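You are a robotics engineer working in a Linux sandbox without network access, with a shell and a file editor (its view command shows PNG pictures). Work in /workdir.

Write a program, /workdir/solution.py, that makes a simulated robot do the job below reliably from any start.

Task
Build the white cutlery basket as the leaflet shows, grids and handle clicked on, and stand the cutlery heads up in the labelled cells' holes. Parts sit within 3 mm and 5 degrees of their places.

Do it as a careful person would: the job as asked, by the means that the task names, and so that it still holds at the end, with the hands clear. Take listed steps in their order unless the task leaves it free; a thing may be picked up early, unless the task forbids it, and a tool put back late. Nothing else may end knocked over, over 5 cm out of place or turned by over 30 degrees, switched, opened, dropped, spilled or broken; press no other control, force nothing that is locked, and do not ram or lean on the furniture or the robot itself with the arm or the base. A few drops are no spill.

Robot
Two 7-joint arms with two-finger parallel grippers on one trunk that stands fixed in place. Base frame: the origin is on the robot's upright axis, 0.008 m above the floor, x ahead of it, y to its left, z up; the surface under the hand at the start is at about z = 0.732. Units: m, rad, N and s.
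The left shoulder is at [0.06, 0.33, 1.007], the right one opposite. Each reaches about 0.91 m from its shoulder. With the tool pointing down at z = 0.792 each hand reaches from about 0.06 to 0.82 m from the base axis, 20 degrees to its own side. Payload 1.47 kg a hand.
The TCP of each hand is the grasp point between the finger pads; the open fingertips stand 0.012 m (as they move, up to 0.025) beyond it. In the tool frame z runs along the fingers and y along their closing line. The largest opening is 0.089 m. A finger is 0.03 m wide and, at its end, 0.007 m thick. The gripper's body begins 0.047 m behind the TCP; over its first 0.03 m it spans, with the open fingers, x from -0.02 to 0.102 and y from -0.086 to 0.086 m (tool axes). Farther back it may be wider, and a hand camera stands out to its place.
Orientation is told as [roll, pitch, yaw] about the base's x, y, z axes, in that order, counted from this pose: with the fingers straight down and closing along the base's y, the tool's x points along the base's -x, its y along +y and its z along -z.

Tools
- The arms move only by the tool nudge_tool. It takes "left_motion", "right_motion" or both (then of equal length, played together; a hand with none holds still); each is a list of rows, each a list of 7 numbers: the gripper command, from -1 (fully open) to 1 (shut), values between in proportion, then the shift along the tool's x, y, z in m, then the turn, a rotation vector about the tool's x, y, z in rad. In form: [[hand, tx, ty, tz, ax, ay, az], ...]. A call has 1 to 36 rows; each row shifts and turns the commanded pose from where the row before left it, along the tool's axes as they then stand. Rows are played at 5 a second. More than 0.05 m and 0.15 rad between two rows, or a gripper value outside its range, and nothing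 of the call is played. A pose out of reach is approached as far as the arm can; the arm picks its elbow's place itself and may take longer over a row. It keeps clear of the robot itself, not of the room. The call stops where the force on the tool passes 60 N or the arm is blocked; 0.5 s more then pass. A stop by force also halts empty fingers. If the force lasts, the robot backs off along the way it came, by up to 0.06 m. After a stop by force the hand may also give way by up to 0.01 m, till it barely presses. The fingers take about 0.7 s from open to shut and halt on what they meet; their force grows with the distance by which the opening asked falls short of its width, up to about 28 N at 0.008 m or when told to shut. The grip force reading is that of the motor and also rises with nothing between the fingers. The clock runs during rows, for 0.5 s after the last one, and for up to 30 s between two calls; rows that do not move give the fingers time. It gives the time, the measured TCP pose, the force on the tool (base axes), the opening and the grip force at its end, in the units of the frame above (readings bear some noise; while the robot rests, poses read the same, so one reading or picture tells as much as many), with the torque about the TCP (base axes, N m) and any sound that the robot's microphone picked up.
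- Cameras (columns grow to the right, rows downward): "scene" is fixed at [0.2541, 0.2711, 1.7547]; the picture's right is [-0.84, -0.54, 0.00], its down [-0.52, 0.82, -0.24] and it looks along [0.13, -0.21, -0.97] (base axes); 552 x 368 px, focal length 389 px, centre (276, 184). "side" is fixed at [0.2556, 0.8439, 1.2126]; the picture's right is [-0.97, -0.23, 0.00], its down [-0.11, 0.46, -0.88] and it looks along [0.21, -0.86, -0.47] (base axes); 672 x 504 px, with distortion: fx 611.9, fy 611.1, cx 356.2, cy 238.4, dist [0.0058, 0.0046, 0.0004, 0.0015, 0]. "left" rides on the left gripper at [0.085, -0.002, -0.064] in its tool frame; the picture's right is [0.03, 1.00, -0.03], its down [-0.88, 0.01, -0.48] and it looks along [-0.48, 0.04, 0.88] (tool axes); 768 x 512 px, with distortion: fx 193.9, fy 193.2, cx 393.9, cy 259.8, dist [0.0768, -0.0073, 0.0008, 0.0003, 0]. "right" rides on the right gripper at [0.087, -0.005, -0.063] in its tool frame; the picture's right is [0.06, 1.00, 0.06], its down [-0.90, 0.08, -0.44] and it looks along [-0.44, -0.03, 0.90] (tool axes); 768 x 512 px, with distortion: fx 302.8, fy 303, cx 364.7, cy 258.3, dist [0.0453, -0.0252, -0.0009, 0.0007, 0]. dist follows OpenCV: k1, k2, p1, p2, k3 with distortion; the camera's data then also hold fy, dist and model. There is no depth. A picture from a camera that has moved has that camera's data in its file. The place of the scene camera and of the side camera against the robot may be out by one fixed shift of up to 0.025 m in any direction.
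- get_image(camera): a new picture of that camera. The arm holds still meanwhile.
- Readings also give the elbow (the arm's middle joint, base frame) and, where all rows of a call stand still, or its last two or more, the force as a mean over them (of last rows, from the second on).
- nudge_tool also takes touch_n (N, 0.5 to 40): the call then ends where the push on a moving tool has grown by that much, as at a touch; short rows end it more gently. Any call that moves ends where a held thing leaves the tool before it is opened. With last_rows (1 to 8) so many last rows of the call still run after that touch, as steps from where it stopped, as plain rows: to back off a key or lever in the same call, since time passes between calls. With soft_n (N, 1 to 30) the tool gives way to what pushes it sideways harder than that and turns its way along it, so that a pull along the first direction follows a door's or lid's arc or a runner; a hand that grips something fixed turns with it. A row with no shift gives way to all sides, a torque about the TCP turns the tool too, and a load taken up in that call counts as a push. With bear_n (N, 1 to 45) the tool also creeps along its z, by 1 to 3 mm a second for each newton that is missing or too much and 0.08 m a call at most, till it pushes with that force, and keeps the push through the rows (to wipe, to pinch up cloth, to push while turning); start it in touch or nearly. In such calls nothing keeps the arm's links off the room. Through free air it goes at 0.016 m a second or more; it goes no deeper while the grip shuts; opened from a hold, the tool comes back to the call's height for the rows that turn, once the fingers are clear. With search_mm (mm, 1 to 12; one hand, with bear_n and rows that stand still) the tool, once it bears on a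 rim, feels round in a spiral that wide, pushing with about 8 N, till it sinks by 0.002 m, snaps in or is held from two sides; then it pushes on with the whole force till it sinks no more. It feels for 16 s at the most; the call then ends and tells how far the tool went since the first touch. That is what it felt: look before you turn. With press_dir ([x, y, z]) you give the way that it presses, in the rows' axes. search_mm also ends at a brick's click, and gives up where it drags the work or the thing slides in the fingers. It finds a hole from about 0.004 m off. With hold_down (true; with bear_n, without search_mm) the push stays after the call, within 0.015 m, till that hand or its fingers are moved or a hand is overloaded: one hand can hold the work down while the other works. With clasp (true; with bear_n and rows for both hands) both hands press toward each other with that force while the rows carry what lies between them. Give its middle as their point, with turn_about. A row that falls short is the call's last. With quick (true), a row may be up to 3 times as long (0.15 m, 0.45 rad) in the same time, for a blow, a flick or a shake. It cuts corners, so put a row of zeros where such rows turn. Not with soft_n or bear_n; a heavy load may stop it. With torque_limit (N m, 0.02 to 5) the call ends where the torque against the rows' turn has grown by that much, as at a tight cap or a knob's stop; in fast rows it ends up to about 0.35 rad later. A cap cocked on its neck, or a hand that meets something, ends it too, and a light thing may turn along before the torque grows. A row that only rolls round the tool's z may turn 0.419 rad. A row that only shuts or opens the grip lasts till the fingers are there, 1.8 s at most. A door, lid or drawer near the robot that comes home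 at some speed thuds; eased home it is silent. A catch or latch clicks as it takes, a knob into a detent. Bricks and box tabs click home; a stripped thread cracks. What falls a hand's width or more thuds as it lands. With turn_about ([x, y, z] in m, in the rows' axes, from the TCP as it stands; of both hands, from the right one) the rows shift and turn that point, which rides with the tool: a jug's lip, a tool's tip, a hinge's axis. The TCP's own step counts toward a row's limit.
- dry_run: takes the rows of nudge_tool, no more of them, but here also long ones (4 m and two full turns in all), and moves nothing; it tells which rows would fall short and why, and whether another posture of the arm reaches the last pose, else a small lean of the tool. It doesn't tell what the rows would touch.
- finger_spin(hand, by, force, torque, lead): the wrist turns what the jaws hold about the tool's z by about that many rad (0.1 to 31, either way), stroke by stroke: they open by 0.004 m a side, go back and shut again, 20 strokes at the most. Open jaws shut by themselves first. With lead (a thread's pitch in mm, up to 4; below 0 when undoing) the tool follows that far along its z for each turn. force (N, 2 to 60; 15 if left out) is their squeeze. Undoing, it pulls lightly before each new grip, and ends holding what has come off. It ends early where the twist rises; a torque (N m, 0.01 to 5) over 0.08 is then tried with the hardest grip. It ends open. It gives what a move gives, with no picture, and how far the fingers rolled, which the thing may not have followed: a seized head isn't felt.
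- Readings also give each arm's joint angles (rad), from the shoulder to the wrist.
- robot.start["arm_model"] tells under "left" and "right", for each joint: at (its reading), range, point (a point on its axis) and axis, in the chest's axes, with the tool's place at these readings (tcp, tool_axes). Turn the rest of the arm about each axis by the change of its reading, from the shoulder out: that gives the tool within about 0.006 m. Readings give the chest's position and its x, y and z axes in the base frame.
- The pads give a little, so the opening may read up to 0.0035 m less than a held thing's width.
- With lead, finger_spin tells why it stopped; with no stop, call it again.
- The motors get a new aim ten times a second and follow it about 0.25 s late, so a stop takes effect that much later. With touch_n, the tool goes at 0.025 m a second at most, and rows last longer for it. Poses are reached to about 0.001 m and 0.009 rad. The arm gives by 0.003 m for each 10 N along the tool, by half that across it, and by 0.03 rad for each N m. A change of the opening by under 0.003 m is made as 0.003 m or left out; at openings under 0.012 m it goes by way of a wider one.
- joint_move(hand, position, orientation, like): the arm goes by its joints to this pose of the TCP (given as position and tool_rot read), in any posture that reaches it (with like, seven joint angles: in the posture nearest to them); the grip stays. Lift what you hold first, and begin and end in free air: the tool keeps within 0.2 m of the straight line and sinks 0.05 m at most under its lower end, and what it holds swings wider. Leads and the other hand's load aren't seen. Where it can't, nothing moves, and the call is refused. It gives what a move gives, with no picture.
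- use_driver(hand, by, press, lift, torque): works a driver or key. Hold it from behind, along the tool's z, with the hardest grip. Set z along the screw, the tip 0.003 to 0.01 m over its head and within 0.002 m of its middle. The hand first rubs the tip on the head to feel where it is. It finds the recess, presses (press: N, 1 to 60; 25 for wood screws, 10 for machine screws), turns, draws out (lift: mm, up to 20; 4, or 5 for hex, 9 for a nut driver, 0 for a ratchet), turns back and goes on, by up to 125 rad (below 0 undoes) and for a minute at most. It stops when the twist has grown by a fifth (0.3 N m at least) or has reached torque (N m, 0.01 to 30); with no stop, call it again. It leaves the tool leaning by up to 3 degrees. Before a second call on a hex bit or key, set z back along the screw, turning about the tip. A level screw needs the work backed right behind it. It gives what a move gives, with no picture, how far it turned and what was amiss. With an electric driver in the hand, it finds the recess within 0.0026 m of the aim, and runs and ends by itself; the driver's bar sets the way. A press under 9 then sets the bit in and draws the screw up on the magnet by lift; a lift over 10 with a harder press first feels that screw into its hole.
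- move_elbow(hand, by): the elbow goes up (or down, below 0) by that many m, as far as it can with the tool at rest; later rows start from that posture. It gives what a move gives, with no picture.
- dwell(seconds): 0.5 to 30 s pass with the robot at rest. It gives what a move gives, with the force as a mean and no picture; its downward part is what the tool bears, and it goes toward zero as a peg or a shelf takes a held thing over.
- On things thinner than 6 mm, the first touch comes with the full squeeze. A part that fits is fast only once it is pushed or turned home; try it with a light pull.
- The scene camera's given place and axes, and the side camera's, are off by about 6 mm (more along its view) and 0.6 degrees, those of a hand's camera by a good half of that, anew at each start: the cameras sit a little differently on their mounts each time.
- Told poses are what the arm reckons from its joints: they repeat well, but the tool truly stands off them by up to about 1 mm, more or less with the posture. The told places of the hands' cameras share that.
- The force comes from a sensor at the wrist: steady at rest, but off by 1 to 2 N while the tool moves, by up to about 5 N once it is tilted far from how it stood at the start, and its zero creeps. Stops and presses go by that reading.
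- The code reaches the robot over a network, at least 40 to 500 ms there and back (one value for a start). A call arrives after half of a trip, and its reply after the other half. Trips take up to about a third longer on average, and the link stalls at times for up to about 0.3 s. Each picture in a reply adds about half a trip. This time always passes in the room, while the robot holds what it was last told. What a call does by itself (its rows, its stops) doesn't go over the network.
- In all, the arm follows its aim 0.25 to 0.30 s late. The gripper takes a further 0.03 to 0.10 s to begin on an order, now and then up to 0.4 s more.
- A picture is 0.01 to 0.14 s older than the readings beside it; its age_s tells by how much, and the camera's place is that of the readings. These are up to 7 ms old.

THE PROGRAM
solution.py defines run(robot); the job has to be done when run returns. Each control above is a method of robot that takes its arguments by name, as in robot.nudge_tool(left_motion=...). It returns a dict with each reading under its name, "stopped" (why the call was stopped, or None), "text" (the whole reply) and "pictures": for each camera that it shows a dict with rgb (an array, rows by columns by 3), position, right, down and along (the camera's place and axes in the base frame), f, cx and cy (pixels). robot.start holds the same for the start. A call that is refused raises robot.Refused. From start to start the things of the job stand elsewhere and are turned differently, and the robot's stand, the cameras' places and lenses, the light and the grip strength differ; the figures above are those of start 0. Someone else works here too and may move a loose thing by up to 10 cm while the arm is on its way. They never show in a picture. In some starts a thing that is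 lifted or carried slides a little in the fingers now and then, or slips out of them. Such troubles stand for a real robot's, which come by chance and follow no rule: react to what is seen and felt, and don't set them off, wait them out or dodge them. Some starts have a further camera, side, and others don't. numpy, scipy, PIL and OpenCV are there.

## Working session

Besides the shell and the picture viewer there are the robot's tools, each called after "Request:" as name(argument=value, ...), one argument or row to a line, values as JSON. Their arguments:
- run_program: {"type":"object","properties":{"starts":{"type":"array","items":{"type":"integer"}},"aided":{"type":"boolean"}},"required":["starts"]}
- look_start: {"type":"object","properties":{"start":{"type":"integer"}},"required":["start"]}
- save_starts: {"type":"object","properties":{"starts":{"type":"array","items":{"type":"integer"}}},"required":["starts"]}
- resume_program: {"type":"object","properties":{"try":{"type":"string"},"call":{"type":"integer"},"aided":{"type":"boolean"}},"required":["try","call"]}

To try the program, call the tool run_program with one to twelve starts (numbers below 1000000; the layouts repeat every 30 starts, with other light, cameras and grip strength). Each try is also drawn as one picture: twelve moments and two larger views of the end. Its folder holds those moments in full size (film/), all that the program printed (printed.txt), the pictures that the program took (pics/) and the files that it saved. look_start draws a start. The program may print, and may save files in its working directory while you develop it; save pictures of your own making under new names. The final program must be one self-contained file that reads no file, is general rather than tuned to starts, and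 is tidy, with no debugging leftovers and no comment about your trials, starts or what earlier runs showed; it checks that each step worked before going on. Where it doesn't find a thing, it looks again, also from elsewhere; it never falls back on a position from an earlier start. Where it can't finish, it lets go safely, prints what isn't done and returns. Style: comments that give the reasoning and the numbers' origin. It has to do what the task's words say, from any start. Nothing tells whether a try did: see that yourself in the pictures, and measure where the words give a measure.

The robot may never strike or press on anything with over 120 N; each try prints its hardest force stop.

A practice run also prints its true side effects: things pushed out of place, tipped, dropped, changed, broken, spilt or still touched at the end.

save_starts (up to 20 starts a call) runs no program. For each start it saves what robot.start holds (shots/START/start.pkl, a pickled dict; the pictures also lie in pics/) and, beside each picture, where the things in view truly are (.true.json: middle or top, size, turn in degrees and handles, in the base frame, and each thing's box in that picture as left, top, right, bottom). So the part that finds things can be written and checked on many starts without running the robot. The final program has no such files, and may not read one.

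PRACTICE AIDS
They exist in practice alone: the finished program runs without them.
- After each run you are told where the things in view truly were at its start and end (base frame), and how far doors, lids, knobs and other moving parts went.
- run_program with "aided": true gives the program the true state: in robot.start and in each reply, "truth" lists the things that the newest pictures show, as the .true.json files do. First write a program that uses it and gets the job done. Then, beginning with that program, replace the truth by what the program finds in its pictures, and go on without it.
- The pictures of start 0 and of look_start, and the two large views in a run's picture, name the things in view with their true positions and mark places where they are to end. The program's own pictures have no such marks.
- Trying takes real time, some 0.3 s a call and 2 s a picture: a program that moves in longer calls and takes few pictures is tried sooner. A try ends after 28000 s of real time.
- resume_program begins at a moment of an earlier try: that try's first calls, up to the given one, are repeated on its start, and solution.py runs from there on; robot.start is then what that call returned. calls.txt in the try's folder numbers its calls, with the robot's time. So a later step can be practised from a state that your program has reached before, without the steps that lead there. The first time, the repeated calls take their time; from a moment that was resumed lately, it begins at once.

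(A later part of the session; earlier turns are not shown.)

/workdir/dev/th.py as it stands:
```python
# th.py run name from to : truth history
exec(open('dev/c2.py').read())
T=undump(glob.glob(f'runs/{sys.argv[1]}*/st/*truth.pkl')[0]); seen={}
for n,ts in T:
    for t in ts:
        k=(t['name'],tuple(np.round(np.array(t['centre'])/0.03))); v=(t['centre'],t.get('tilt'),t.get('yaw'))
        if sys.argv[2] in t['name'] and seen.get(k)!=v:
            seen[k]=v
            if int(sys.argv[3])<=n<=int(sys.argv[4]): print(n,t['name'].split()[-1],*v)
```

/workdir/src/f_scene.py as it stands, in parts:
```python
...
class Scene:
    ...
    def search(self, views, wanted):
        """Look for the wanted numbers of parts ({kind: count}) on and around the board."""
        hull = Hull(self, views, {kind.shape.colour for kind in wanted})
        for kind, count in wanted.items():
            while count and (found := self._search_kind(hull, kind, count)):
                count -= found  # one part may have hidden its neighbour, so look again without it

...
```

```bash
cd /workdir; cat src/c_shapes.py
```

```text
# ----------------------------------------------------------------------------------------------
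# Models of the kit and the hand
# ----------------------------------------------------------------------------------------------

# What an edge looks like, going outward across it.
OUTLINE, BRIGHT_INSIDE, DARK_INSIDE, ANY_STEP = 0, 1, -1, 2


def spaced(half, step):
    """Evenly spread offsets within +-half, about a step apart."""
    count = max(1, round(2 * half / step))
    return (np.arange(count) + 0.5) * 2 * half / count - half


class Shape:
    """A model made of boxes with rounded edges, rims of rods and plates, and marks drawn on its faces.

    Sizes are given in mm and multiplied by the scale. `colour` names the colour within its outline.
    """

    def __init__(self, scale=1.0, colour=None):
        self.unit, self.colour = scale * MM, colour
        self.boxes, self.rims, self.marks = [], [], []

    def box(self, centre, size, rounding=0.0):
        self.boxes.append((np.array(centre) * self.unit, (np.array(size) / 2 - rounding) * self.unit,
                           rounding * self.unit))
        return self

    def _ellipse(self, centre, size):
        a, b = np.diag(size)[np.flatnonzero(size)] / 2
        angle = spaced(np.pi, 0.3)[:, None]
        radial, along = a * np.cos(angle) + b * np.sin(angle), b * np.cos(angle) - a * np.sin(angle)
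        return (centre + radial) * self.unit, unit(along), unit(radial)

    def end(self, centre, diameter, facing):
        self.rims.append((*self._ellipse(centre, (diameter, diameter, 0)), facing, OUTLINE))
        return self

    def plate(self, outline, thickness):
        """A bare metal plate across x; its outline is given upward as (half width, z)."""
        for (a, b), side, facing in itertools.product(itertools.pairwise(outline), (-1, 1), (EX, -EX)):
            a, b = (facing * thickness / 2 + (0, side * y, z) for y, z in (a, b))
            points = (a + b) / 2 + np.outer(spaced(norm(b - a) / 2, 3), unit(b - a))
            along = unit(b - a) + 0 * points
            self.rims.append((points * self.unit, along, side * np.cross(along, EX), facing, ANY_STEP))

    def oval(self, centre, size, facing, look):
        """An ellipse on a face; its size is 0 along `facing`."""
        self.marks.append((*self._ellipse(centre, size), facing, look))

    def frame(self, centre, size, facing, look):
        """A rectangle on a face; its size is 0 along `facing`."""
        for a, b in itertools.permutations(np.flatnonzero(size)):
            for side in (-1, 1) if size[a] > 6 else ():
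                along, out = np.eye(3)[a], side * np.eye(3)[b]
                points = centre + out * size[b] / 2 + np.outer(spaced(size[a] / 2 - 1, 3), along)
                self.marks.append((points * self.unit, along + 0 * points, out + 0 * points, facing, look))

    def edges(self, eye, up):
        """Rows of (point, tangent, outward, look) for the edges that face the eye.

        The light comes from above, so a face that looks up is brighter than the sides next to it.
        """
        rows = [np.zeros((0, 10))]
        if self.colour:
            points, along, one, two, rounding = self._box_edges
            out = unit(np.cross(along, eye - points))
            out *= np.sign(np.sum(out * (one + two), 1, keepdims=True))
            outline = np.all(out * (one + two) >= 0, axis=1)
            rows.append(np.column_stack([points + rounding * out, along, out, np.full(len(out), OUTLINE)])[outline])
            for top, side in ((one, two), (two, one)):
                crease = ((rounding[:, 0] == 0) & (top @ up > 0.8) & (np.sum(unit(eye - points) * top, 1) > 0.2)
                          & (np.sum(unit(eye - points) * side, 1) > 0.25))
                rows.append(np.column_stack([points, along, side - top, np.full(len(out), BRIGHT_INSIDE)])[crease])
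        for points, along, out, facing, look in self.rims:
            rim = ((eye - points) @ facing > 0) != (np.sum((eye - points) * out, 1) > 0)
            rows.append(np.column_stack([points, along, unit(out + facing), np.full(len(points), look)])[rim])
        for points, along, out, facing, look in self.marks:
            faced = unit(eye - points) @ facing > 0.25
            rows.append(np.column_stack([points, along, out, np.full(len(points), look)])[faced])
        return np.vstack(rows)

    def _box_edges(self):
        """Points along the boxes' edges with their tangents, their two faces' normals and the rounding."""
        rows = []
        for (centre, half, rounding), a, s, t in itertools.product(self.boxes, range(3), (-1, 1), (-1, 1)):
            along, one, two = np.roll(np.diag([1, s, t]), a, axis=1)
            rows += [[*(centre + (one + two) * half + step * along), *along, *one, *two, rounding]
                     for step in spaced(half[a], 2.5 * MM) if half[a] > MM]
        return np.split(np.array(rows), [3, 6, 9, 12], axis=1)

    def entry(self, points, eye):
        """The share of the way from the eye to each point (in the shape's axes) that is free of it."""
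        free = np.ones(len(points))
        way = (points - eye).T
        steep = 1 / np.where(abs(way) < 1e-9, 1e-9, way).copy()
        for centre, half, rounding in self.boxes:
            core = half + 0.65 * rounding - 0.2 * MM  # a little small, so that its own edges show
            a, b = (np.atleast_2d(centre + side * core - eye).T * steep for side in (-1, 1))
            inward = np.minimum(a, b).max(0).clip(0)
            free = np.where(inward < np.minimum(np.maximum(a, b).min(0), free), inward, free)
        return free

    def hides(self, points, eye):
        return self.entry(points, eye) < 1

    def distance(self, points):
        """Distance of points (in the shape's axes) from its surface, negative inside."""
        gaps = []
        for centre, half, rounding in self.boxes:
            x, y, z = (abs(points[..., i] - centre[i]) - half[i] for i in range(3))
            outside = np.sqrt(x.clip(0) ** 2 + y.clip(0) ** 2 + z.clip(0) ** 2)
            gaps.append(outside + np.maximum(np.maximum(x, y), z).clip(max=0) - rounding)
        return np.min(gaps, axis=0)

    def skin(self):
        """Points along the boxes' edges, 6 mm apart: closer than a finger is thick."""
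        points = []
        for (centre, half, rounding), a, s, t in itertools.product(self.boxes, range(3), (-1, 1), (-1, 1)):
            length = half[a] + rounding
            steps = np.linspace(-length, length, int(length / 0.003) + 2)
            points.append(centre + np.roll([0, s, t], a) * (half + 0.8 * rounding) + np.outer(steps, np.eye(3)[a]))
        return np.vstack(points)


WIDEST = 0.0887


def fingertip(gap):
    """How far the fingertips stand beyond the TCP; they swing on an arc (found by touching a top)."""
    return 0.0244 - 2.35 * (gap - 0.018) ** 2


@functools.lru_cache(maxsize=64)
def hand_shape(gap, margin=0.0, with_camera=True):
    """The gripper in tool axes, as measured in pictures from the other hand; margin in mm."""
    shape, tip, half = Shape(), fingertip(gap) / MM, gap / MM / 2

    def block(*spans):
        shape.box(np.mean(spans, axis=1), np.ptp(spans, axis=1) + 2 * margin)

    for side in (-1, 1):
        block((-15, 15), side * np.array([half, half + 8.5]), (tip - 15, tip))
        block((-15, 15), side * np.array([half, half + 13.5]), (tip - 42, tip - 15))
        block((-15, 15), side * np.array([half - 2, half + 24]), (tip - 60, tip - 42))
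        block((-15, 15), side * np.array([half / 2, 55 + 0.74 * half]), (-85, tip - 54))
    block((-30, 30), (-51, 51), (-80, -37))
    block((-58, 38), (-50, 50), (-150, -78))
    block((-45, 45), (-55, 55), (-290, -150))
    if with_camera:
        block((72, 112), (-15, 15), (-100, -60))
        block((38, 80), (-8, 8), (-125, -90))
    return shape


def open_fingertips():
    shape = Shape(colour="black")
    for side in (-1, 1):
        shape.box((0, side * (WIDEST / MM + 9) / 2, 4.2), (30, 9, 16), 2)
    return shape


# The kit's drawing sizes in mm. One common factor, measured on the basket, scales all of them.
# The basket's axes: origin under its middle, y along it, x toward the side with the sockets.
RIM = np.array([51.6, 255.2, 81.2])
WALL, FLOOR = 3.0, 3.7
SLOT_Y, CELL_Y, HOLE_Y = 42.3, 84.5, 20.6
SOCKET = np.array([32.8, 42.6, 73.2])
HANDLE_SEAT = 45.8
PLUG, GRID_TOP = 6.1, 17.3
ROD = 104.5
BOARD, BOARD_X = np.array([305.8, 745.5, 11.6]), -38.0


def basket_shape(scale):
    shape = Shape(scale)
    width, length, height = RIM
    shape.frame((0, 0, height), (width, length, 0), EZ, BRIGHT_INSIDE)
    shape.frame((0, 0, height), (width - 2 * WALL, length - 2 * WALL, 0), EZ, DARK_INSIDE)
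    shape.box((0, 0, FLOOR / 2), (width, length, FLOOR))
    for side in (-1, 1):
        shape.box((side * (width - WALL) / 2, 0, height / 2), (WALL, length, height))
        shape.box((0, side * (length - WALL) / 2, height / 2), (width, WALL, height))
        shape.box(SOCKET * [1, side, 1] - [0, 0, 16], (15, 15, 32))
        shape.oval(SOCKET * [1, side, 1], (15, 15, 0), EZ, BRIGHT_INSIDE)
    return shape


def board_shape(scale):
    """The board's wooden holders, in the basket's axes."""
    shape = Shape(scale)
    for side in (-1, 1):
        shape.box((0, side * 129.5, 9), (76, 35, 18))
        shape.box((67, 271.5 + side * SOCKET[1], 10.5), (20, 20, 21))
    for y in (165.5, 177.7, 208.8, 221):
        shape.box((-37.5, y, 7.5), (49, 7, 15))
    for x in (-129, -51, -4):
        shape.box((x, -258, 7), (8, 220, 14))
    return shape


# The tool's pose in the part's axes, the fingers' opening on the part and those to let it go, best first.
Grip = collections.namedtuple("Grip", "T width releases cost")

FLAT = rot(EY * -np.pi / 2)


class Kind:
    """One sort of part. Its axes are the basket's when it is fitted; its origin goes in first.

    `mouth` is how far over its seat it first meets the basket, below `guided` the basket guides
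    it, and `play` is how far off it may come (all given in mm). `entry` are poses, counted from
    its seat, that it passes on the way in.
    """

    def __init__(self, name, shape, middle, mouth, guided, play, snaps=False, head=None):
        self.name, self.shape, self.snaps, self.head = name, shape, snaps, head
        self.middle = EZ * middle * shape.unit
        self.mouth, self.guided, self.play = mouth * shape.unit, guided * shape.unit, play * MM
        self.whole = copy.copy(shape)
        self.whole.rims = shape.rims + (head.rims if head else [])
        self.twins = [np.eye(4), turn(EZ, np.pi)]
        self.laid = FLAT if head else np.eye(3)
        self.rests = [self.laid]  # the ways in which it can be put down, best first
        self.grips, self.finishes, self.entry = [], [], []

    def offset(self, A, B):
        """How far the part's farthest point moves between two poses, not counting turns onto itself."""
        skin = self.shape.skin[::7]
        return min(norm(apply(A @ twin, skin) - apply(B, skin)).max() for twin in self.twins)

    def pinch(self, point, past, closing, approach, width, cost):
        """Grips whose fingertips end `past` mm beyond the point, with the camera on either side."""
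        width = width * self.shape.unit
        place = np.array(point) * self.shape.unit + approach * (past * MM - fingertip(width))
        releases = width + np.array([0.018, 0.012] if self.head else [0.01])  # a falling head needs room
        return [Grip(pose(place, np.column_stack([np.cross(y, approach), y, approach])), width, releases, cost)
                for y in (closing, -closing)]

    def pushes(self, top, on_corner):
        """Shut fingers on the part's top, with the middle of their ends or with their lowest corner."""
        return [Grip(hand_pose(EZ * top * self.shape.unit, 0, lean)
                     @ shift(0.015 * np.sign(lean) * on_corner, 0, -fingertip(0)), 0, [0], abs(lean)) for lean in LEANS[:7]]


# Upright grips are best; leaning ones reach farther. The pads stay flat on the part either way.
LEANS = np.radians([0, 12, -12, 24, -24, 36, -36, 48, -48, 58, -58, 68, -68])


def divider_kind(scale):
    kind = Kind("divider", Shape(scale, "grey").box((0, 0, 38.2), (45, 4, 76.4)), 38.2, RIM[2] - FLOOR, 63, 1.1)
    kind.twins += [T @ about(kind.middle, turn(EY, np.pi)) for T in kind.twins]
    for lean in LEANS:
        kind.grips += kind.pinch((0, 0, 76.4 - 9), 9 * np.cos(2 * lean).clip(0.4), EY, rot(EY * lean) @ -EZ, 4, abs(lean))
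    # Lying flat, it is taken by two edges, with the fingers' lowest corner 0.7 mm over the top.
    for (closing, width, z, cost), down, lean in itertools.product(
            ((EX, 45, 64, 2), (EX, 45, 42, 2.5), (EZ, 76.4, 38.2, 3)), (EY, -EY), LEANS[:9]):
        approach, along = (rot(closing * lean) @ way for way in (down, np.cross(down, closing) * np.sign(lean)))
        kind.grips += kind.pinch(EZ * z + 1.3 * down - 15 / scale * along, 0, closing, approach, width, cost + 2 * abs(lean))
    kind.finishes = kind.pushes(76.4, on_corner=True)
    kind.rests = [rot(EX * np.pi / 2), rot(EX * -np.pi / 2), kind.laid]
    return kind


def grid_kind(scale):
    shape = Shape(scale, "teal").box((0, 0, (PLUG + GRID_TOP) / 2), (51.6, 83.5, GRID_TOP - PLUG))
    shape.box((0, 0, PLUG / 2), (45, 78, PLUG))
    for side in (-1, 1):
        shape.oval((0, side * HOLE_Y, GRID_TOP), (14.5, 14.5, 0), EZ, DARK_INSIDE)
        shape.oval((0, side * HOLE_Y, 0), (14.5, 14.5, 0), -EZ, DARK_INSIDE)
    kind = Kind("grid", shape, (PLUG + GRID_TOP) / 2, GRID_TOP - PLUG, 3.2, 1.1, snaps=True)
    # The plug has 0.3 mm of room a side, less than the arm can keep to. So one corner dips in 2 mm
    # clear of the walls and slides up to them, and only then is the grid levelled.
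    dipped = about(np.array([-22.5, 39, 0]) * shape.unit, turn((-0.06, -0.1, 0), 1))
    kind.entry = [pose(np.array(place) * MM) @ dipped for place in ((2, -2, 13), (2, -2, 3), (-1.3, 0, 3))]
    kind.entry += [pose(np.array(place) * MM) for place in ((-1.3, 0.3, 3), (0, 0, 3))]
    kind.finishes = kind.pushes(GRID_TOP, on_corner=True)
    for lean, y in itertools.product(LEANS, (0, 12, -12, 24, -24)):
        # The plate is as wide as the rim, so the fingers' lowest corner ends 1.5 mm over its underside.
        tips = (0, y + 15 * np.sin(lean) * np.cos(lean), PLUG + 1.5 + 15 * abs(np.sin(lean)) / scale)
        kind.grips += kind.pinch(tips, 0, EX, rot(EX * lean) @ -EZ, 51.6, 1.5 * abs(lean) + abs(y) / 40)
        if abs(lean) < 0.3:  # on the table, right beside the board, only its top 5 mm can be had
            kind.grips += kind.pinch(tips, -5, EX, rot(EX * lean) @ -EZ, 51.6, 3 + 5 * abs(lean) + abs(y) / 40)
    # A grid that has fallen on its face or its side is righted in two steps, by way of standing on end.
    kind.rests += [rot(EX * np.pi / 2), rot(EX * -np.pi / 2), rot(EX * np.pi), FLAT, FLAT.T]
    for lean, side in itertools.product(LEANS[:11], (-1, 1)):
        tips = (0, 8 * side, GRID_TOP - 2 - 15 * abs(np.sin(lean)) / scale)
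        kind.grips += kind.pinch(tips, 0, EX, rot(EX * lean) @ EZ, 51.6, 4 + abs(lean))
        kind.grips += kind.pinch((13 * side, 0, GRID_TOP / 2), 0, EZ, rot(EZ * lean) @ EX * -side, GRID_TOP, 4 + abs(lean))
    return kind


def handle_kind(scale):
    shape = Shape(scale, "teal").box((0, 0, 89.4), (11.4, 98, 18), 3.5)
    legs = (-SOCKET[1], SOCKET[1])
    for y in legs:
        shape.box((0, y, 44), (7.2, 7.2, 88), 3.6).end((0, y, 0), 4.5, -EZ)
    kind = Kind("handle", shape, 89.4, RIM[2] - PLUG + GRID_TOP - HANDLE_SEAT, 21, 1.8, snaps=True)
    # Lying flat or far off, it is taken by a leg, with the fingers' corner 3.2 mm past its axis.
    for y, side, (z, lean) in itertools.product(legs, (-1, 1), ((73, 0), (72, 0.25), (71, 0.5), (68, 0.8), (40, 0))):
        approach, along = (np.array([side, 1, 1]) * (rot(EY * lean) @ way) for way in (EX, EZ))
        kind.grips += kind.pinch((3.2 * side, y, z) - 15 * along, 0, EY, approach, 7.2, 3 + abs(lean - 0.25))
    for lean in LEANS:
        kind.grips += kind.pinch((0, 0, 89.4), 11, EX, rot(EX * lean) @ -EZ, 11.4, abs(lean))
    kind.finishes, kind.rests = kind.pushes(98.4, on_corner=False), [FLAT, FLAT.T, kind.laid]
    return kind


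ROD_REACH = 0.03  # how far a level hand goes forward to a handle in its hole


def cutlery_kind(scale, name, colour, outline, edge):
    """A round handle, a flat neck and a head with this outline and thickness at its edge."""
    shape = Shape(scale, colour).box((0, 0, ROD / 2), (11.2, 11.2, ROD), 5.6)
    shape.end((0, 0, 0), 7, -EZ).end((0, 0, ROD), 7, EZ)
    head, (_, start), (half, end) = Shape(scale), outline[0], np.max(outline, axis=0)
    head.box((0, 0, (ROD + start) / 2), (2, 5.4, start - ROD)).plate([(2.7, ROD + 2), (2.7, start)], 2)
    head.box((0, 0, (start + end) / 2), (4, 2 * half, end - start)).plate(outline, edge)
    top = RIM[2] - PLUG + GRID_TOP - FLOOR
    kind = Kind(name, shape, ROD / 2, top, top - 12, 2.0, head=head)
    # At 68 mm the fingers just clear the rack's upper rail.
    for z, past, lean, roll in itertools.product((68, 50), (9, 4.5), (0, 0.12, -0.12, 0.24, -0.24),
                                                 (0, 0.2, -0.2, 0.4, -0.4, 0.7, -0.7)):
        for axes in (rot(EZ * roll), rot(EZ * (roll + np.pi))):
            kind.grips += kind.pinch((0, 0, z), past, axes @ EY, axes @ rot(EY * lean) @ EX, 11.2,
                                     abs(68 - z) / 12 + (9 - past) / 5 + abs(lean) + abs(roll))
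    # Once it stands in its hole, fingers that shut on the head's faces turn it square.
    for gap, y, z, lean in itertools.product((44, 32, 22), (0, -7), (0, 9), [*LEANS, 0.52, -0.52, 1.4, -1.4]):
        kind.finishes += kind.pinch((0, y, (start + end) / 2 + z), 8, EX, rot(EX * lean) @ -EZ, gap,
                                    abs(lean) + (44 - gap - y + 2 * z) / 25)
    # A level hand reaches farther. It comes down in front of the 16 mm of handle that stand out of the grid.
    kind.finishes += kind.pinch((0, 0, top + 17), 9 - ROD_REACH / MM, EY, EX, 28, 12)
    kind.finishes = [grip._replace(releases=[grip.width]) for grip in kind.finishes]
    return kind


def kit(scale):
    def bowl(start, width, length):
        return [(width / 2 * np.sin(a), start + length / 2 * (1 - np.cos(a))) for a in np.linspace(0.2, np.pi, 16)]

    return [divider_kind(scale), grid_kind(scale), handle_kind(scale),
            cutlery_kind(scale, "fork", "blue", [(2.7, 130.5), (10.8, 141), (10.8, 150), (9.7, 184.5)], 2),
            cutlery_kind(scale, "spoon", "red", bowl(128, 34.4, 53), 1),
            cutlery_kind(scale, "teaspoon", "yellow", bowl(115.5, 23.9, 36), 1)]
```

```bash
cd /workdir; cat src/f_scene.py
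```

```text
# ----------------------------------------------------------------------------------------------
# The scene: where the basket and the parts are
# ----------------------------------------------------------------------------------------------

# The right pose of a part puts 0.7 or more of its edge points on edges, a wrong one under 0.5.
FOUND = 0.6


class Part:
    def __init__(self, kind, T):
        self.kind, self.T, self.seated = kind, T, False

    @property
    def middle(self):
        return apply(self.T, self.kind.middle)

    def bodies(self, T=None):
        return [(shape, self.T if T is None else T) for shape in (self.kind.shape, self.kind.head) if shape]


@functools.cache
def probes(shape):
    """Points inside a shape, points about 8 mm outside it, and its corners."""
    random, boxes = np.random.default_rng(0), shape.boxes
    inside = np.vstack([c + (h + 0.4 * r - MM) * random.uniform(-1, 1, (60 // len(boxes), 3)) for c, h, r in boxes])
    outside = random.choice(shape.skin, 4000) + random.normal(0, 0.008, (4000, 3))
    return (inside, outside[abs(shape.distance(outside) - 0.008) < 0.002][:80],
            np.vstack([c + (h + r) * lattice(*[(-1, 1)] * 3) for c, h, r in boxes]))


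class Hull:
    """Cells of space, each with the share of the pictures that show a given colour there."""

    CELL = 0.003

    def __init__(self, scene, views, colours):
        self.scene, self.views, self.filled = scene, views, None
        self.frame, self.cells = scene.basket @ shift(-0.26, -0.55, -0.014), (142, 376, 50)
        self.points = in_batches(lambda index: apply(self.frame, index * self.CELL).astype(np.float32),
                                 lattice(*(np.arange(count, dtype=np.int16) for count in self.cells)))
        x, y, z = (apply(inv(scene.basket), self.points) / scene.unit).T
        self.over_rim = (abs(x) < RIM[0] / 2 + 50) & (abs(y) < RIM[1] / 2 + 20) & (z > RIM[2] - 20 * (abs(x) < 20))
        tallies = {colour: np.zeros((2, len(self.points)), np.float16) for colour in colours}
        for view in views:
            self._vote(view, tallies)
        self.shares = {colour: (votes / np.maximum(voters, 2.5)) ** 2 for colour, (votes, voters) in tallies.items()}

    def _vote(self, view, tallies):
        def pixel_numbers(points):
            seen = apply(inv(view.T), points).astype(np.float32)
            uv = view.pixels(seen).round().astype(np.int32)
            numbers = np.where(view.holds(uv), uv[:, 1] * view.rgb.shape[1] + uv[:, 0], -1)
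            return np.where(seen[:, 2] < deepest.flat[numbers], numbers, -1)

        depths, table = view.depths(self.scene.bodies()), Shape().box((-30, 0, -12), (390, 1150, 1))
        deepest = np.minimum(depths, 0.75 * self.CELL * view.focal[0])  # or its pixels are too coarse
        bare = (cv2.erode(depths, np.ones((5, 5))) == 1) & (view.depths([(table, self.scene.basket)]) < 1)
        pixels = in_batches(pixel_numbers, self.points)
        cells, pixels = np.flatnonzero(pixels >= 0), pixels[pixels >= 0]
        # Grey is like shaded white and yellow like wood, so they count against a bare top or over the rim
        # only. There, grey counts in full where it is darker than the basket.
        set_off = bare.ravel()[pixels] | self.over_rim[cells]
        rgb = cv2.GaussianBlur(view.rgb, (0, 0), 0.7) * view.camera.gain
        for colour, (votes, voters) in tallies.items():
            like = likeness(rgb, colour, view.camera)
            if colour == "grey":
                like *= np.maximum(bare, ramp(brightness(rgb) / view.camera.white, 1.0, 0.7).clip(0.4))
            like = cv2.morphologyEx(like, cv2.MORPH_CLOSE, np.ones((5, 5)))  # over slits and meshes
            alike = [body for body in self.scene.bodies() if body[0].colour == colour]
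            like[view.depths(alike) < 1] *= 0.6  # a known part of this colour would look the same
            counts = set_off if colour in ("grey", "yellow") else True
            votes[cells] += like.ravel()[pixels] * counts
            voters[cells] += counts

    def fill(self, colour):
        """Take in a colour, except in and next to the things that are known already."""
        self.filled = self.shares[colour].astype(np.float32)
        layers = self.filled.reshape(self.cells)
        layers[-1] = layers[..., -1] = 0  # the last layers stand for all that is beyond them
        cells = np.flatnonzero(self.filled > 0.2)
        for shape, T in self.scene.bodies():
            self.filled[cells[shape.distance(apply(inv(T), self.points[cells])) < self.CELL]] = 0.2

    def at(self, points):
        index = np.moveaxis(apply(inv(self.frame), points) / self.CELL + 0.5, -1, 0).astype(int)
        return self.filled[np.ravel_multi_index(index, self.cells, mode="clip")]

    def score(self, kind, places, axes, laid=0.1):
        """How well the part, with its middle in these places, lies within the colour while its surroundings don't.

        Resting on the top counts too, and so does standing there as it was laid out.
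        """
        core, halo, corners = (places[:, None] + (p - kind.middle) @ axes.transpose(0, 2, 1) for p in probes(kind.shape))
        gap = abs(self.scene.over_top(corners).min(1))
        return (self.at(core).mean(1) - 0.9 * self.at(halo).mean(1) + 0.2 * ramp(gap, 0.015, 0)
                + laid * ramp(axes[:, 2] @ kind.laid[2], 0.95, 1) * (gap < 0.025))

    def guesses(self, kind):
        """Poses in which the part scores well, best first.

        Most trials stand as the part was laid out; the others lie on another face or are tilted
        anyhow, as a part that fell may be.
        """
        score = functools.partial(self.score, kind)
        random, seeds = np.random.default_rng(0), self.points[self.filled > 0.35].astype(float)
        if len(seeds) < 20:
            return []
        axes = np.concatenate([np.tile(kind.laid, (20000, 1, 1)), Rotation.from_quat(random.normal(size=(8000, 4))).as_matrix(),
                               np.tile(Rotation.create_group("O").as_matrix(), (500, 1, 1))])
        places, axes = random.choice(seeds, len(axes)), rot(random.uniform(0, 2 * np.pi, (len(axes), 1)) * EZ) @ axes
        # Only the best trial in each 15 mm square goes on, so that no single part crowds out the rest.
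        scores = in_batches(score, places, axes)
        order = np.argsort(-scores)
        best = order[np.sort(np.unique(places[order, :2] // 0.015, axis=0, return_index=True)[1])[:120]]
        places, axes, scores = places[best], axes[best], scores[best]
        for step, size in enumerate(np.geomspace(1, 0.15, 600)):
            # Every other step tries any turn about one of the part's own axes.
            turned = (axes @ rot(random.uniform(-np.pi, np.pi, (len(axes), 1)) * np.eye(3)[step % 3]) if step % 2
                      else rot(random.normal(0, size * np.array([0.06, 0.06, 0.15]), places.shape)) @ axes)
            tried = (places + random.normal(0, 0.004 * size, places.shape), turned)
            tried += (score(*tried),)
            better = tried[2] > scores
            places[better], axes[better], scores[better] = (values[better] for values in tried)
        return [pose(places[i], axes[i]) @ pose(-kind.middle) for i in np.argsort(-scores) if scores[i] > 0.25]


class Scene:
    def __init__(self, basket, scale):
        self.basket, self.unit = basket, scale * MM
        self.shape, self.holders, self.kinds = basket_shape(scale), board_shape(scale), kit(scale)
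        self.parts, self.lost, self.doubted, self.sure = [], [], [], True

    def lose(self, part):
        """Forget where a part is, but for a place to start looking."""
        if part in self.parts:
            self.parts.remove(part)
            self.lost.append(part.middle * [1, 1, 0] + EZ * self.basket[2, 3])
            self.doubted.append(part.middle)

    def point(self, points):
        """Points given in drawing mm and the basket's axes."""
        return apply(self.basket, np.array(points) * self.unit)

    def bodies(self, *without):
        return [(self.shape, self.basket), (self.holders, self.basket),
                *(body for part in self.parts if part not in without for body in part.bodies())]

    def over_top(self, points, border=0.002):
        """Heights over the board (taken wider by the border) or, beside it, over the table."""
        x, y, z = np.moveaxis(apply(inv(self.basket), points), -1, 0)
        depth, length, height = BOARD * self.unit
        return z + height * ((abs(x - BOARD_X * self.unit) > depth / 2 + border) | (abs(y) > length / 2 + border))

    def is_on_basket(self, part):
        x, y, z = apply(inv(self.basket), part.middle) / self.unit
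        return abs(x) < RIM[0] and abs(y) < RIM[1] / 2 and z > 0.8 * RIM[2]

    def free_depth(self):
        """The leaflet leans back from 0.16 m or more behind the basket, and from behind any part that lies there."""
        return max([0.14] + [apply(inv(self.basket) @ part.T, part.kind.shape.skin)[:, 0].max()
                             for part in self.parts if self.over_top(part.middle) < 0.03]) + 0.02

    def settled(self, kind, T):
        """Heights are what the cameras tell worst, and nothing lies deeper than the top."""
        return raised(T, max(0, -self.over_top(apply(T, kind.shape.skin), border=-0.005).min()))

    def move_basket(self, T):
        for part in self.parts:
            if part.seated:
                part.T = T @ inv(self.basket) @ part.T
        self.basket = T

    def register(self, views, reaches=(4, 2, 1.2), slide=0.002):
        """Find the basket anew, for the board slides easily, and make the pictures agree on it.

        Returns the counts of fitting and of showing edge points. Clicked-on parts count as basket.
        """
        def moves(x):
            slid = self.basket @ pose(x[:3], rot(EZ * x[3])) @ inv(self.basket)
            return slid, [view.tool @ nudged(off) @ inv(view.tool) for view, off in zip(views, x[4:].reshape(-1, 6))]

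        def placing(x):
            slid, offs = moves(x)
            return [inv(off @ view.T) @ slid @ T for view, off in zip(views, offs) for _, T, _ in anchors]

        fast = [part for part in self.parts if part.seated and part.kind.snaps]
        covers = [body for part in self.parts for body in part.bodies()]
        covers += [(part.kind.shape, part.T @ shift(d, d, -MM)) for part in fast for d in (-MM, MM)]  # flush with the rim
        anchors = [(self.shape, self.basket, covers)] + [(part.kind.shape, part.T, self.bodies(part)) for part in fast]
        x, counts = fit_edges([(view, shape, others) for view in views for shape, _, others in anchors],
                              placing, [slide, slide, 0.0003, 3 * slide] + len(views) * TOOL_ERROR, reaches)
        if share(counts) > FOUND:
            slid, offs = moves(x)
            self.move_basket(slid @ self.basket)
            for view, off in zip(views, offs):
                view.told = off @ view.told
        return counts

    def learn_colours(self, views):
        """White is taken from the shaded inside of the basket's top band, which never glares."""
        band = self.point(lattice((-22.5, 22.5), range(-115, 116, 5), (74, 77)))
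        board = self.point(lattice(range(-180, 100, 14), range(-360, 361, 14), [0]))
        table = self.point(lattice(range(-180, 100, 14), (-440, -410, 410, 440), [-BOARD[2]]))
        for camera in {view.camera for view in views}:
            own = [view for view in views if view.camera is camera]
            white = np.median(sample(own, band, self.bodies()), axis=0)
            camera.white = white.mean()
            camera.gain *= camera.white / white
            camera.wood, camera.table = (np.median(sample(own, p, self.bodies()), axis=0) for p in (board, table))

    def read_labels(self, views):
        """Each kind of cutlery's cell (y in drawing mm): its label has the colour of its handle."""
        def shown(kind, y):
            label = self.point(lattice([-RIM[0] / 2], np.arange(y - 25, y + 25), range(69, 78, 2)))
            return sum(likeness(view.colours(view.project(label)[None]), kind.shape.colour, view.camera)[0]
                       @ view.shows(label, self.bodies()) for view in views)

        cutlery = [kind for kind in self.kinds if kind.head]
        scores = {(kind, y): shown(kind, y) for kind in cutlery for y in (CELL_Y, 0, -CELL_Y)}
        return max((list(zip(cutlery, cells)) for cells in itertools.permutations((CELL_Y, 0, -CELL_Y))),
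                   key=lambda pairs: sum(scores[pair] for pair in pairs))

    def fit_head(self, kind, T, views, others, rolls):
        """Roll a piece of cutlery about its round handle till its head's outline fits."""
        fits = [fit_pose(kind.head, T @ turn(EZ, roll), views, others, (3, 1.5, 1),
                         (0.002, 0.0005, 0.001, 0.002, 0.002, 0.3), shift(z=ROD * self.unit)) for roll in rolls]
        head, counts = max(fits, key=lambda fit: fit[1][:, 0].sum() * share(fit[1]))
        across = T[:3, :3].T @ head[:3, 0]
        return T @ turn(EZ, np.arctan2(across[1], across[0])), share(counts)

    def fit_part(self, kind, T, views, reaches, others):
        T, counts = fit_pose(kind.shape, T, views, others, reaches, [0.005] * 3 + [0.1] * 3, pose(kind.middle))
        return T, share(counts)

    def sharpen(self, kind, T, views, others):
        """From a rough pose to an exact one and its share of fitting edges, by the six best pictures."""
        seen = [view.shows(apply(T, kind.shape.skin[::5]), others).mean() * view.focal[0]
                / norm(view.T[:3, 3] - apply(T, kind.middle)) for view in views]
        views = [views[i] for i in np.argsort(seen)[-6:]]
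        T, quality = self.fit_part(kind, T, views, (8, 4, 2), others)
        if quality < 0.6 * FOUND:
            return T, quality
        # End over end, a grid or a round handle has almost the same outline, and edges a few mm
        # apart are easily taken for each other: so start afresh from there while that fits better.
        flip = about(kind.middle, turn(EY, np.pi))
        if kind.head:
            ways = [way @ turn(EZ, np.arctan2(way[2, 1], way[2, 0])) for way in (T, T @ flip)]
            return max((self.fit_head(kind, way, views, others, (0, 0.6, -0.6)) for way in ways),
                       key=lambda fit: fit[1])[0], quality
        for _ in range(3):
            up = np.round(T[2, :3])
            heights = kind.shape.skin @ up
            level = T @ about(kind.shape.skin[heights > heights.max() - MM].mean(0), turn(np.cross(up, T[2, :3]), 1))
            ways = [T, T @ flip, level] + [level @ pose(0.0035 * way) for way in (EY, -EY, EZ, -EZ)]
            ways += [T @ pose(0.009 * way) for way in (EX, -EX, EZ, -EZ) if quality < 0.8]
            before = quality
            T, quality = max((self.fit_part(kind, way, views, (4, 2, 1.5), others) for way in ways),
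                             key=lambda fit: fit[1] + 0.02 * fit[0][2, 2])
            if quality < before + 0.03:
                break
        return T, quality

    def is_taken(self, kind, T):
        """Whether a part in this pose would share its room with a thing already known, or with the top."""
        core = apply(T, 0.8 * kind.shape.skin + 0.2 * kind.middle)
        inside = [shape.distance(apply(inv(place), core)) < (2 * MM if shape.colour else 0) for shape, place in self.bodies()]
        return np.any([*inside, self.over_top(core) < -5 * MM], axis=0).mean() > 0.2

    def search(self, views, wanted):
        """Look for the wanted numbers of parts ({kind: count}) on and around the board."""
        hull = Hull(self, views, {kind.shape.colour for kind in wanted})
        for kind, count in wanted.items():
            while count and (found := self._search_kind(hull, kind, count)):
                count -= found  # one part may have hidden its neighbour, so look again without it

    def _search_kind(self, hull, kind, count):
        hull.fill(kind.shape.colour)
        found, missed = 0, []
        for guess in hull.guesses(kind):
            if found == count or len(missed) > 25:
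                break
            if self.is_taken(kind, guess) or any(kind.offset(guess, T) < 0.008 for T in missed):
                continue
            T, quality = self.sharpen(kind, guess, hull.views, self.bodies())
            # The edges of the rim or the leaflet may make up an outline, so the colour has to agree,
            # all the more where a part has been sought in vain before.
            middle = apply(T, kind.middle)
            needed = 1.05 if any(norm(middle - place) < 0.03 for place in self.doubted) else 0.9
            score = hull.score(kind, middle[None], T[None, :3, :3], laid=0.5)[0]
            if quality > max(FOUND, needed - score / 2) and not self.is_taken(kind, T):
                self.parts.append(Part(kind, self.settled(kind, T)))
                found += 1
            else:
                missed.append(guess)
        return found
```

```bash
cd /workdir; n=$(grep "basket is no longer" runs/042_start302/trace.txt | head -1 | cut -d' ' -f1); echo $n; awk -v n=$n '$1>=n-22 && $1<=n+75' runs/042_start302/trace.txt | cut -c1-200; python3 dev/th.py 042_start302 'b' $((n-60)) $((n+60)) | grep "basket\|board"; echo; python3 dev/th.py 042_start317 'board' 0 700
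```

```text
202
181 316s  reg 93:256/92:159 [ 0.18 -0.15 -0.04] [ 0.2 -0.1  0.4] [-0.2  0.1 -0.4]
181 316s locate grid [ 0.   0.2 -0. ] [ 0.5 -0.1  0.2] 88:130/94:106 ('true', 0, 0) cpu 0.28
181 316s PLAN grid left cost 0.6 at [-15.  274.5   0.3] tilt0 yaw15 open 67.39 to [ -0.  -84.2  74.8] tilt0 yaw-179 h 0.0 cpu 0.2
185 324s  post True [ 16. 209. 153.] cpu 0.36
193 337s fetched gap 51.6/51.4 t 93:151 [-0.6  0.1 -0.1]; t 88:49 ; t 89:191 [ 0.  -0.  -0.2]; t 73:13 ; t 92:172 [ 0.1 -0.2 -0.4];
199 351s  reg 53:58/62:50 [-0.14 -0.75  0.14] [0.2 0.3 0.2] [-0.1 -0.3 -0.3]
199 351s gauge [ 0.22 -0.83 24.35] r[ 1.2 -0.4  0.5] F[ 0.3 -0.3 -0.1] gap51.6 slid [-0.6 -0.1  0.1] [-0.3  1.2 -0.3] 81:138/80:73 1 cpu 0.25
200 353s  steer [ 0.22 -0.27 15.28] r[ 0.2  0.  -0.2] F[ 0.4 -0.3 -0.2] gap51.6 
202 353s  reg 32:48/36:41 [0. 0. 0.] [0. 0. 0.] [0. 0. 0.]
202 353s  reg 41:48/39:40 [0. 0. 0.] [0. 0. 0.] [0. 0. 0.]
202 353s TROUBLE the basket is no longer where it was
207 369s  lower [ 0.   -0.14  0.55] r[-0.  -0.  -0.2] F[ 0.4 -0.3  0.2] gap51.6 False
210 375s  let_go [ 0.   -0.14  0.55] r[-0.  -0.  -0.2] F[ 0.8 -0.3 -0.2] gap61.6 
224 393s  park left
242 418s  reg 94:335/94:328/90:316/96:343/92:291/94:308/98:326/96:272 [ 0.1   0.86 -0.4 ] [-0.   0.   0.1] [-0.2  0.1  0.3]
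256 439s search 3 {'grid': 1} -> 12 cpu 1.64
256 439s PLAN grid left cost 0.0 at [-124.1   -2.3    1.5] tilt2 yaw1 open 79.39 to [  0.  -84.2  74.8] tilt0 yaw-179 h 0.0 cpu 0.15
256 439s  park right
264 456s  post True [ 66. 103. 192.] cpu 0.46
272 468s fetched gap 51.2/51.4 t 94:160 [-0.3 -0.4 -0. ]; b  ; r  ; t 93:174 [ 0.  -0.3 -0.2]; b  ; r  ; t 85:198 [-0.1 -0.2 -0.4];
166 basket [0.444, 0.066, 0.782] 0 -89.0
171 basket [0.445, 0.066, 0.782] 0 -89.0
174 basket [0.445, 0.065, 0.782] 0 -89.0

1 board [0.417, 0.011, 0.746] 0 -89.0
507 board [0.417, 0.015, 0.746] 0 -89.0
```

```bash
cd /workdir; ls runs/042_start302/im | grep -E "^(19[89]|20[12])"; ls dev/; python3 - <<'E'
import glob,re
rows=[]
for f in glob.glob('runs/0[34]*/trace.txt'):
    for l in open(f):
        m=re.search(r' reg ((\d+:\d+/?)+)',l)
        if m:
            p=[tuple(map(int,q.split(':'))) for q in m.group(1).split('/') if q]
            n=sum(b for a,b in p); s=sum(a*b for a,b in p)/n
            rows.append((round(s),n,f.split('/')[1],l.split()[0]))
print(len(rows))
for r in sorted(rows):
    if r[0]<66 and '042_start305' not in r[2]: print(r,end=' ')
E
```

```text
198_left.png
199_right.png
201_left.png
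202_right.png
c003.pkl
c2.py
common.py
e1.py
e10.py
e11.py
e12.py
e13.py
e2.py
e20.py
e21.py
e3.py
e4.py
e5.py
e6.py
e7.py
e8.py
e9.py
k0.py
k1.py
k2.py
layouts.py
lib0.py
lib1.py
lib2.py
mk.sh
mont.py
ortho0.py
par.sh
rs.sh
spy.py
sub.py
t1.py
t10.py
t11.py
t12.py
t13.py
t14.py
t15.py
t16.py
t17.py
t18.py
t19.py
t2.py
t20.py
t21.py
t22.py
t23.py
t24.py
t25.py
t26.py
t27.py
t28.py
t29.py
t3.py
t30.py
t31.py
t32.py
t4.py
t40.py
t41.py
t42.py
t43.py
t44.py
t45.py
t46.py
t47.py
t48.py
t49.py
t5.py
t50.py
t51.py
t52.py
t53.py
t54.py
t55.py
t56.py
t57.py
t58.py
t59.py
t6.py
t60.py
t61.py
t7.py
t8.py
t9.py
th.py
tr.sh
1042
(34, 89, '042_start302', '202') (40, 88, '042_start302', '202') (42, 537, '038_start320', '268') (47, 149, '032_start17', '202') (48, 121, '033_start22', '214') (48, 166, '042_start317', '211') (49, 118, '033_start22', '214') (51, 143, '042_start311', '203') (51, 157, '032_start17', '205') (52, 142, '042_start311', '203') (52, 166, '042_start317', '211') (56, 161, '032_start17', '205') (57, 108, '042_start302', '199') (58, 149, '032_start17', '202') (58, 551, '042_start324', '184') (59, 94, '033_start22', '211') (59, 302, '033_start14', '472') (62, 194, '038_start325', '225') (62, 246, '035_start1', '189') (64, 207, '033_start26', '249') 
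```

```bash
cd /workdir; cat dev/t40.py; cat src/d_view.py | sed -n 95,233p
```

```text
exec(open('dev/c2.py').read())
ims=[]
for a in sys.argv[1:]:
    run,n=a.split(':')
    S,V,TR=undump(glob.glob('runs/%s/st/%03d_reg.pkl'%(run,int(n)))[0])
    c=S.register(V); print(pq(c))
    others=S.bodies(TR.part)
    pads=inv(TR.arm.held)@shift(z=fingertip(TR.grip.width)-0.007)
    T,c=fit_pose(TR.kind.shape,TR.part.T,V,others,(5,2.5,1.5,1),(0.003,0.001,0.003,0.01,0.1,0.01),pads); print(pq(c))
    ims+=[drawfit(v,TR.kind.shape,T,others,(400,330),pad=30) for v in V]
tile(ims,min(4,len(ims)),'v/a.png',(400,330))


def excess(rgb, a, b):
    """By what share of the brightest channel one channel tops another."""
    return (rgb[..., a] - rgb[..., b]) / (brightness(rgb) + 10)


def brightness(rgb):
    return np.maximum(np.maximum(rgb[..., 0], rgb[..., 1]), rgb[..., 2])


def tint(rgb, colour, camera):
    """A figure that grows toward the named colour, even where blur mixes it with its surroundings."""
    if colour == "black":
        return -brightness(rgb) / 255
    if colour == "grey":
        return -np.maximum(abs(excess(rgb, 0, 2)), abs(excess(rgb, 1, 0)))
    if colour in ("teal", "blue"):  # weighted by brightness, so that glare and shade leave it alike
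        return excess(rgb, 2, 0) * np.sqrt(brightness(rgb) / brightness(camera.wood))
    return excess(rgb, 0, 1 if colour == "red" else 2)


def likeness(rgb, colour, camera):
    """How much a 2-d array of white-balanced colours looks like the named one, from 0 to 1.

    The table is greenish and the wood yellowish, so grey, teal and yellow are judged against them.
    """
    def hue_near(degrees, spread):
        return ramp(abs((hue - degrees + 180) % 360 - 180), spread + 6, spread - 2)

    if colour == "black":
        return ramp(brightness(rgb), 90, 50)
    hue, saturation, value = cv2.split(cv2.cvtColor(rgb.astype(np.float32), cv2.COLOR_RGB2HSV))
    own, table, wood = (tint(c, colour, camera) for c in (rgb, camera.table, camera.wood))
    if colour == "grey":
        tinged = np.maximum(excess(rgb, 0, 2) / excess(camera.wood, 0, 2),
                            excess(rgb, 1, 0) / excess(camera.table, 1, 0))
        return ramp(tinged, 0.8, 0.4) * ramp(saturation, 0.4, 0.25) * ramp(value / brightness(camera.wood), 1.1, 0.8)
    if colour == "teal":
        return hue_near(187, 23) * ramp(own - max(table, 0.05), 0.04, 0.12)
    if colour == "yellow":
        return hue_near(52, 14) * ramp(own - wood, 0.08, 0.2)
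    return hue_near({"blue": 226, "red": 352}[colour], 20) * ramp(saturation, 0.2, 0.38) * ramp(value, 20, 40)


Edges = collections.namedtuple("Edges", "points normals places clarity lengths reach")


def find_edges(view, shape, seen_as, others, reach):
    """Look up to `reach` mm across each visible model edge for the picture's edge.

    seen_as takes model points into camera axes. For each model point it returns the edge's normal
    in the picture, where along it the edge was found and how clearly (0 to 1), how much the point
    counts (less where points crowd in the picture) and the reach in px.
    """
    eye = inv(seen_as)[:3, 3]
    rows = shape.edges(eye, (view.T @ seen_as)[2, :3])
    for side in (-1, 1):  # an edge that barely peeps out from behind another would be taken for that one
        rows = rows[~shape.hides(rows[:, :3], eye + side * 0.02 * norm(eye - rows[:, :3])[:, None] * rows[:, 6:9])]
    rows = rows[view.shows(apply(view.T @ seen_as, rows[:, :3]), others)]
    if len(rows):
        points = apply(seen_as, rows[:, :3])
        reach = np.clip(round(reach * MM * view.focal[0] / np.median(points[:, 2])), 2, 25)
        rows = rows[view.holds(view.pixels(points), reach + 4)]
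    if not len(rows):
        return Edges(np.zeros((0, 3)), np.zeros((0, 2)), *np.zeros((4, 0)))
    uv, ahead, outside = (view.pixels(apply(seen_as, rows[:, :3] + 0.1 * MM * d))
                          for d in (0, rows[:, 3:6], rows[:, 6:9]))
    along, look = unit(ahead - uv), rows[:, 9:]
    normals = along[:, ::-1] * [1, -1]
    normals *= np.sign(np.sum(normals * (outside - uv), 1, keepdims=True))
    offsets = np.arange(-reach - 2.5, reach + 2.6, 0.5)
    line = uv[:, None] + offsets[:, None] * normals[:, None]
    profile = sum(view.colours(line + side * along[:, None]) for side in (-1, 0, 1)) / 3
    slope = profile[:, 4:-6] - profile[:, 6:-4]
    # Blue counts most in brightness: there the white rim differs most from the wood.
    strength = np.where(abs(look) == 1, look * (slope @ [0.3, 0.6, 0.8]), norm(slope))
    score = strength.clip(0)
    if shape.colour:  # colour is more blurred than brightness, so it is read 2.5 px to either side
        like, own = likeness(profile, shape.colour, view.camera), tint(profile, shape.colour, view.camera)
        fitting = np.maximum(like[:, :-10] * (1 - 0.7 * like[:, 10:]), 0.7 * ramp(own[:, :-10] - own[:, 10:], 0.03, 0.15))
        score = np.where(look == OUTLINE, score * fitting, score)
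    peak = (strength[:, 1:-1] >= strength[:, :-2]) & (strength[:, 1:-1] > strength[:, 2:])
    score, offsets = score[:, 1:-1] * peak, offsets[6:-6]
    best, row = np.argmax(np.sqrt(score) * np.exp(-(offsets / reach) ** 2), 1), np.arange(len(rows))
    before, top, after = (strength[row, best + i] for i in range(3))
    found = offsets[best] + np.clip(0.25 * (before - after) / np.minimum(before - 2 * top + after, -1e-6), -0.3, 0.3)
    # Grain makes steps of up to 3 grey levels a pixel; from 10 on an edge is certain.
    return Edges(rows[:, :3], normals, np.sum(normals * uv, 1) + found, ramp(score[row, best], 3, 10),
                 ramp(norm(ahead - uv), 0, 0.12), np.full(len(rows), reach))


def solve(misfit, x, spread, cut, weight=1.0):
    """Robust Gauss-Newton steps on a misfit in px; `spread` is how far from 0 x is expected."""
    spread, here = np.asarray(spread, float), misfit(x)
    slopes = np.stack([misfit(x + 1e-6 * e) - here for e in np.eye(len(x))], 1) / 1e-6
    slopes[norm(slopes) > 1e6] = 0
    for _ in range(5):
        error = misfit(x)
        weighted = slopes.T * (weight / (1 + (error / cut) ** 2) ** 2)
        x = x - np.linalg.solve(weighted @ slopes + np.diag(spread ** -2), weighted @ error + x / spread ** 2)
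    return x


def fit_edges(terms, placing, spread, reaches, x=None):
    """Fit the unknowns x so that the models' edges lie on those of the pictures.

    terms are (view, shape, things that may hide it); placing(x) gives each term's matrix from
    model to camera axes. Returns x and, for each term, how many edge points fit and how many showed.
    """
    def misfits(x):
        return [np.sum(term[0].pixels(apply(M, edges.points)) * edges.normals, 1) - edges.places
                for term, M, edges in zip(terms, placing(x), found)]

    x = np.zeros(len(spread)) if x is None else x
    for reach in reaches:
        found = [find_edges(view, shape, M, others, reach) for (view, shape, others), M in zip(terms, placing(x))]
        x = solve(lambda x: np.concatenate(misfits(x)), x, spread, np.concatenate([e.reach for e in found]) / 2,
                  np.concatenate([e.clarity * e.lengths for e in found]))
    return x, np.array([(e.lengths @ ((abs(error) < e.reach / 2) & (e.clarity > 0.2)), e.lengths.sum())
                        for error, e in zip(misfits(x), found)])


def share(counts):
    """The share of edge points that fit; a few points alone prove little."""
    fitting, showing = np.reshape(counts, (-1, 2)).sum(0)
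    return fitting / (showing + 5)


def fit_pose(shape, T, views, others, reaches, spread, pivot):
    """Fit one shape's pose; `spread` is the expected shift and turn of `pivot`, a frame in the shape."""
    seen_as, back = [inv(view.T) @ T @ pivot for view in views], inv(pivot)

    def placing(x):
        move = nudged(x) @ back
        return [M @ move for M in seen_as]

    x, counts = fit_edges([(view, shape, others) for view in views], placing, spread, reaches)
    return T @ pivot @ nudged(x) @ back, counts
```

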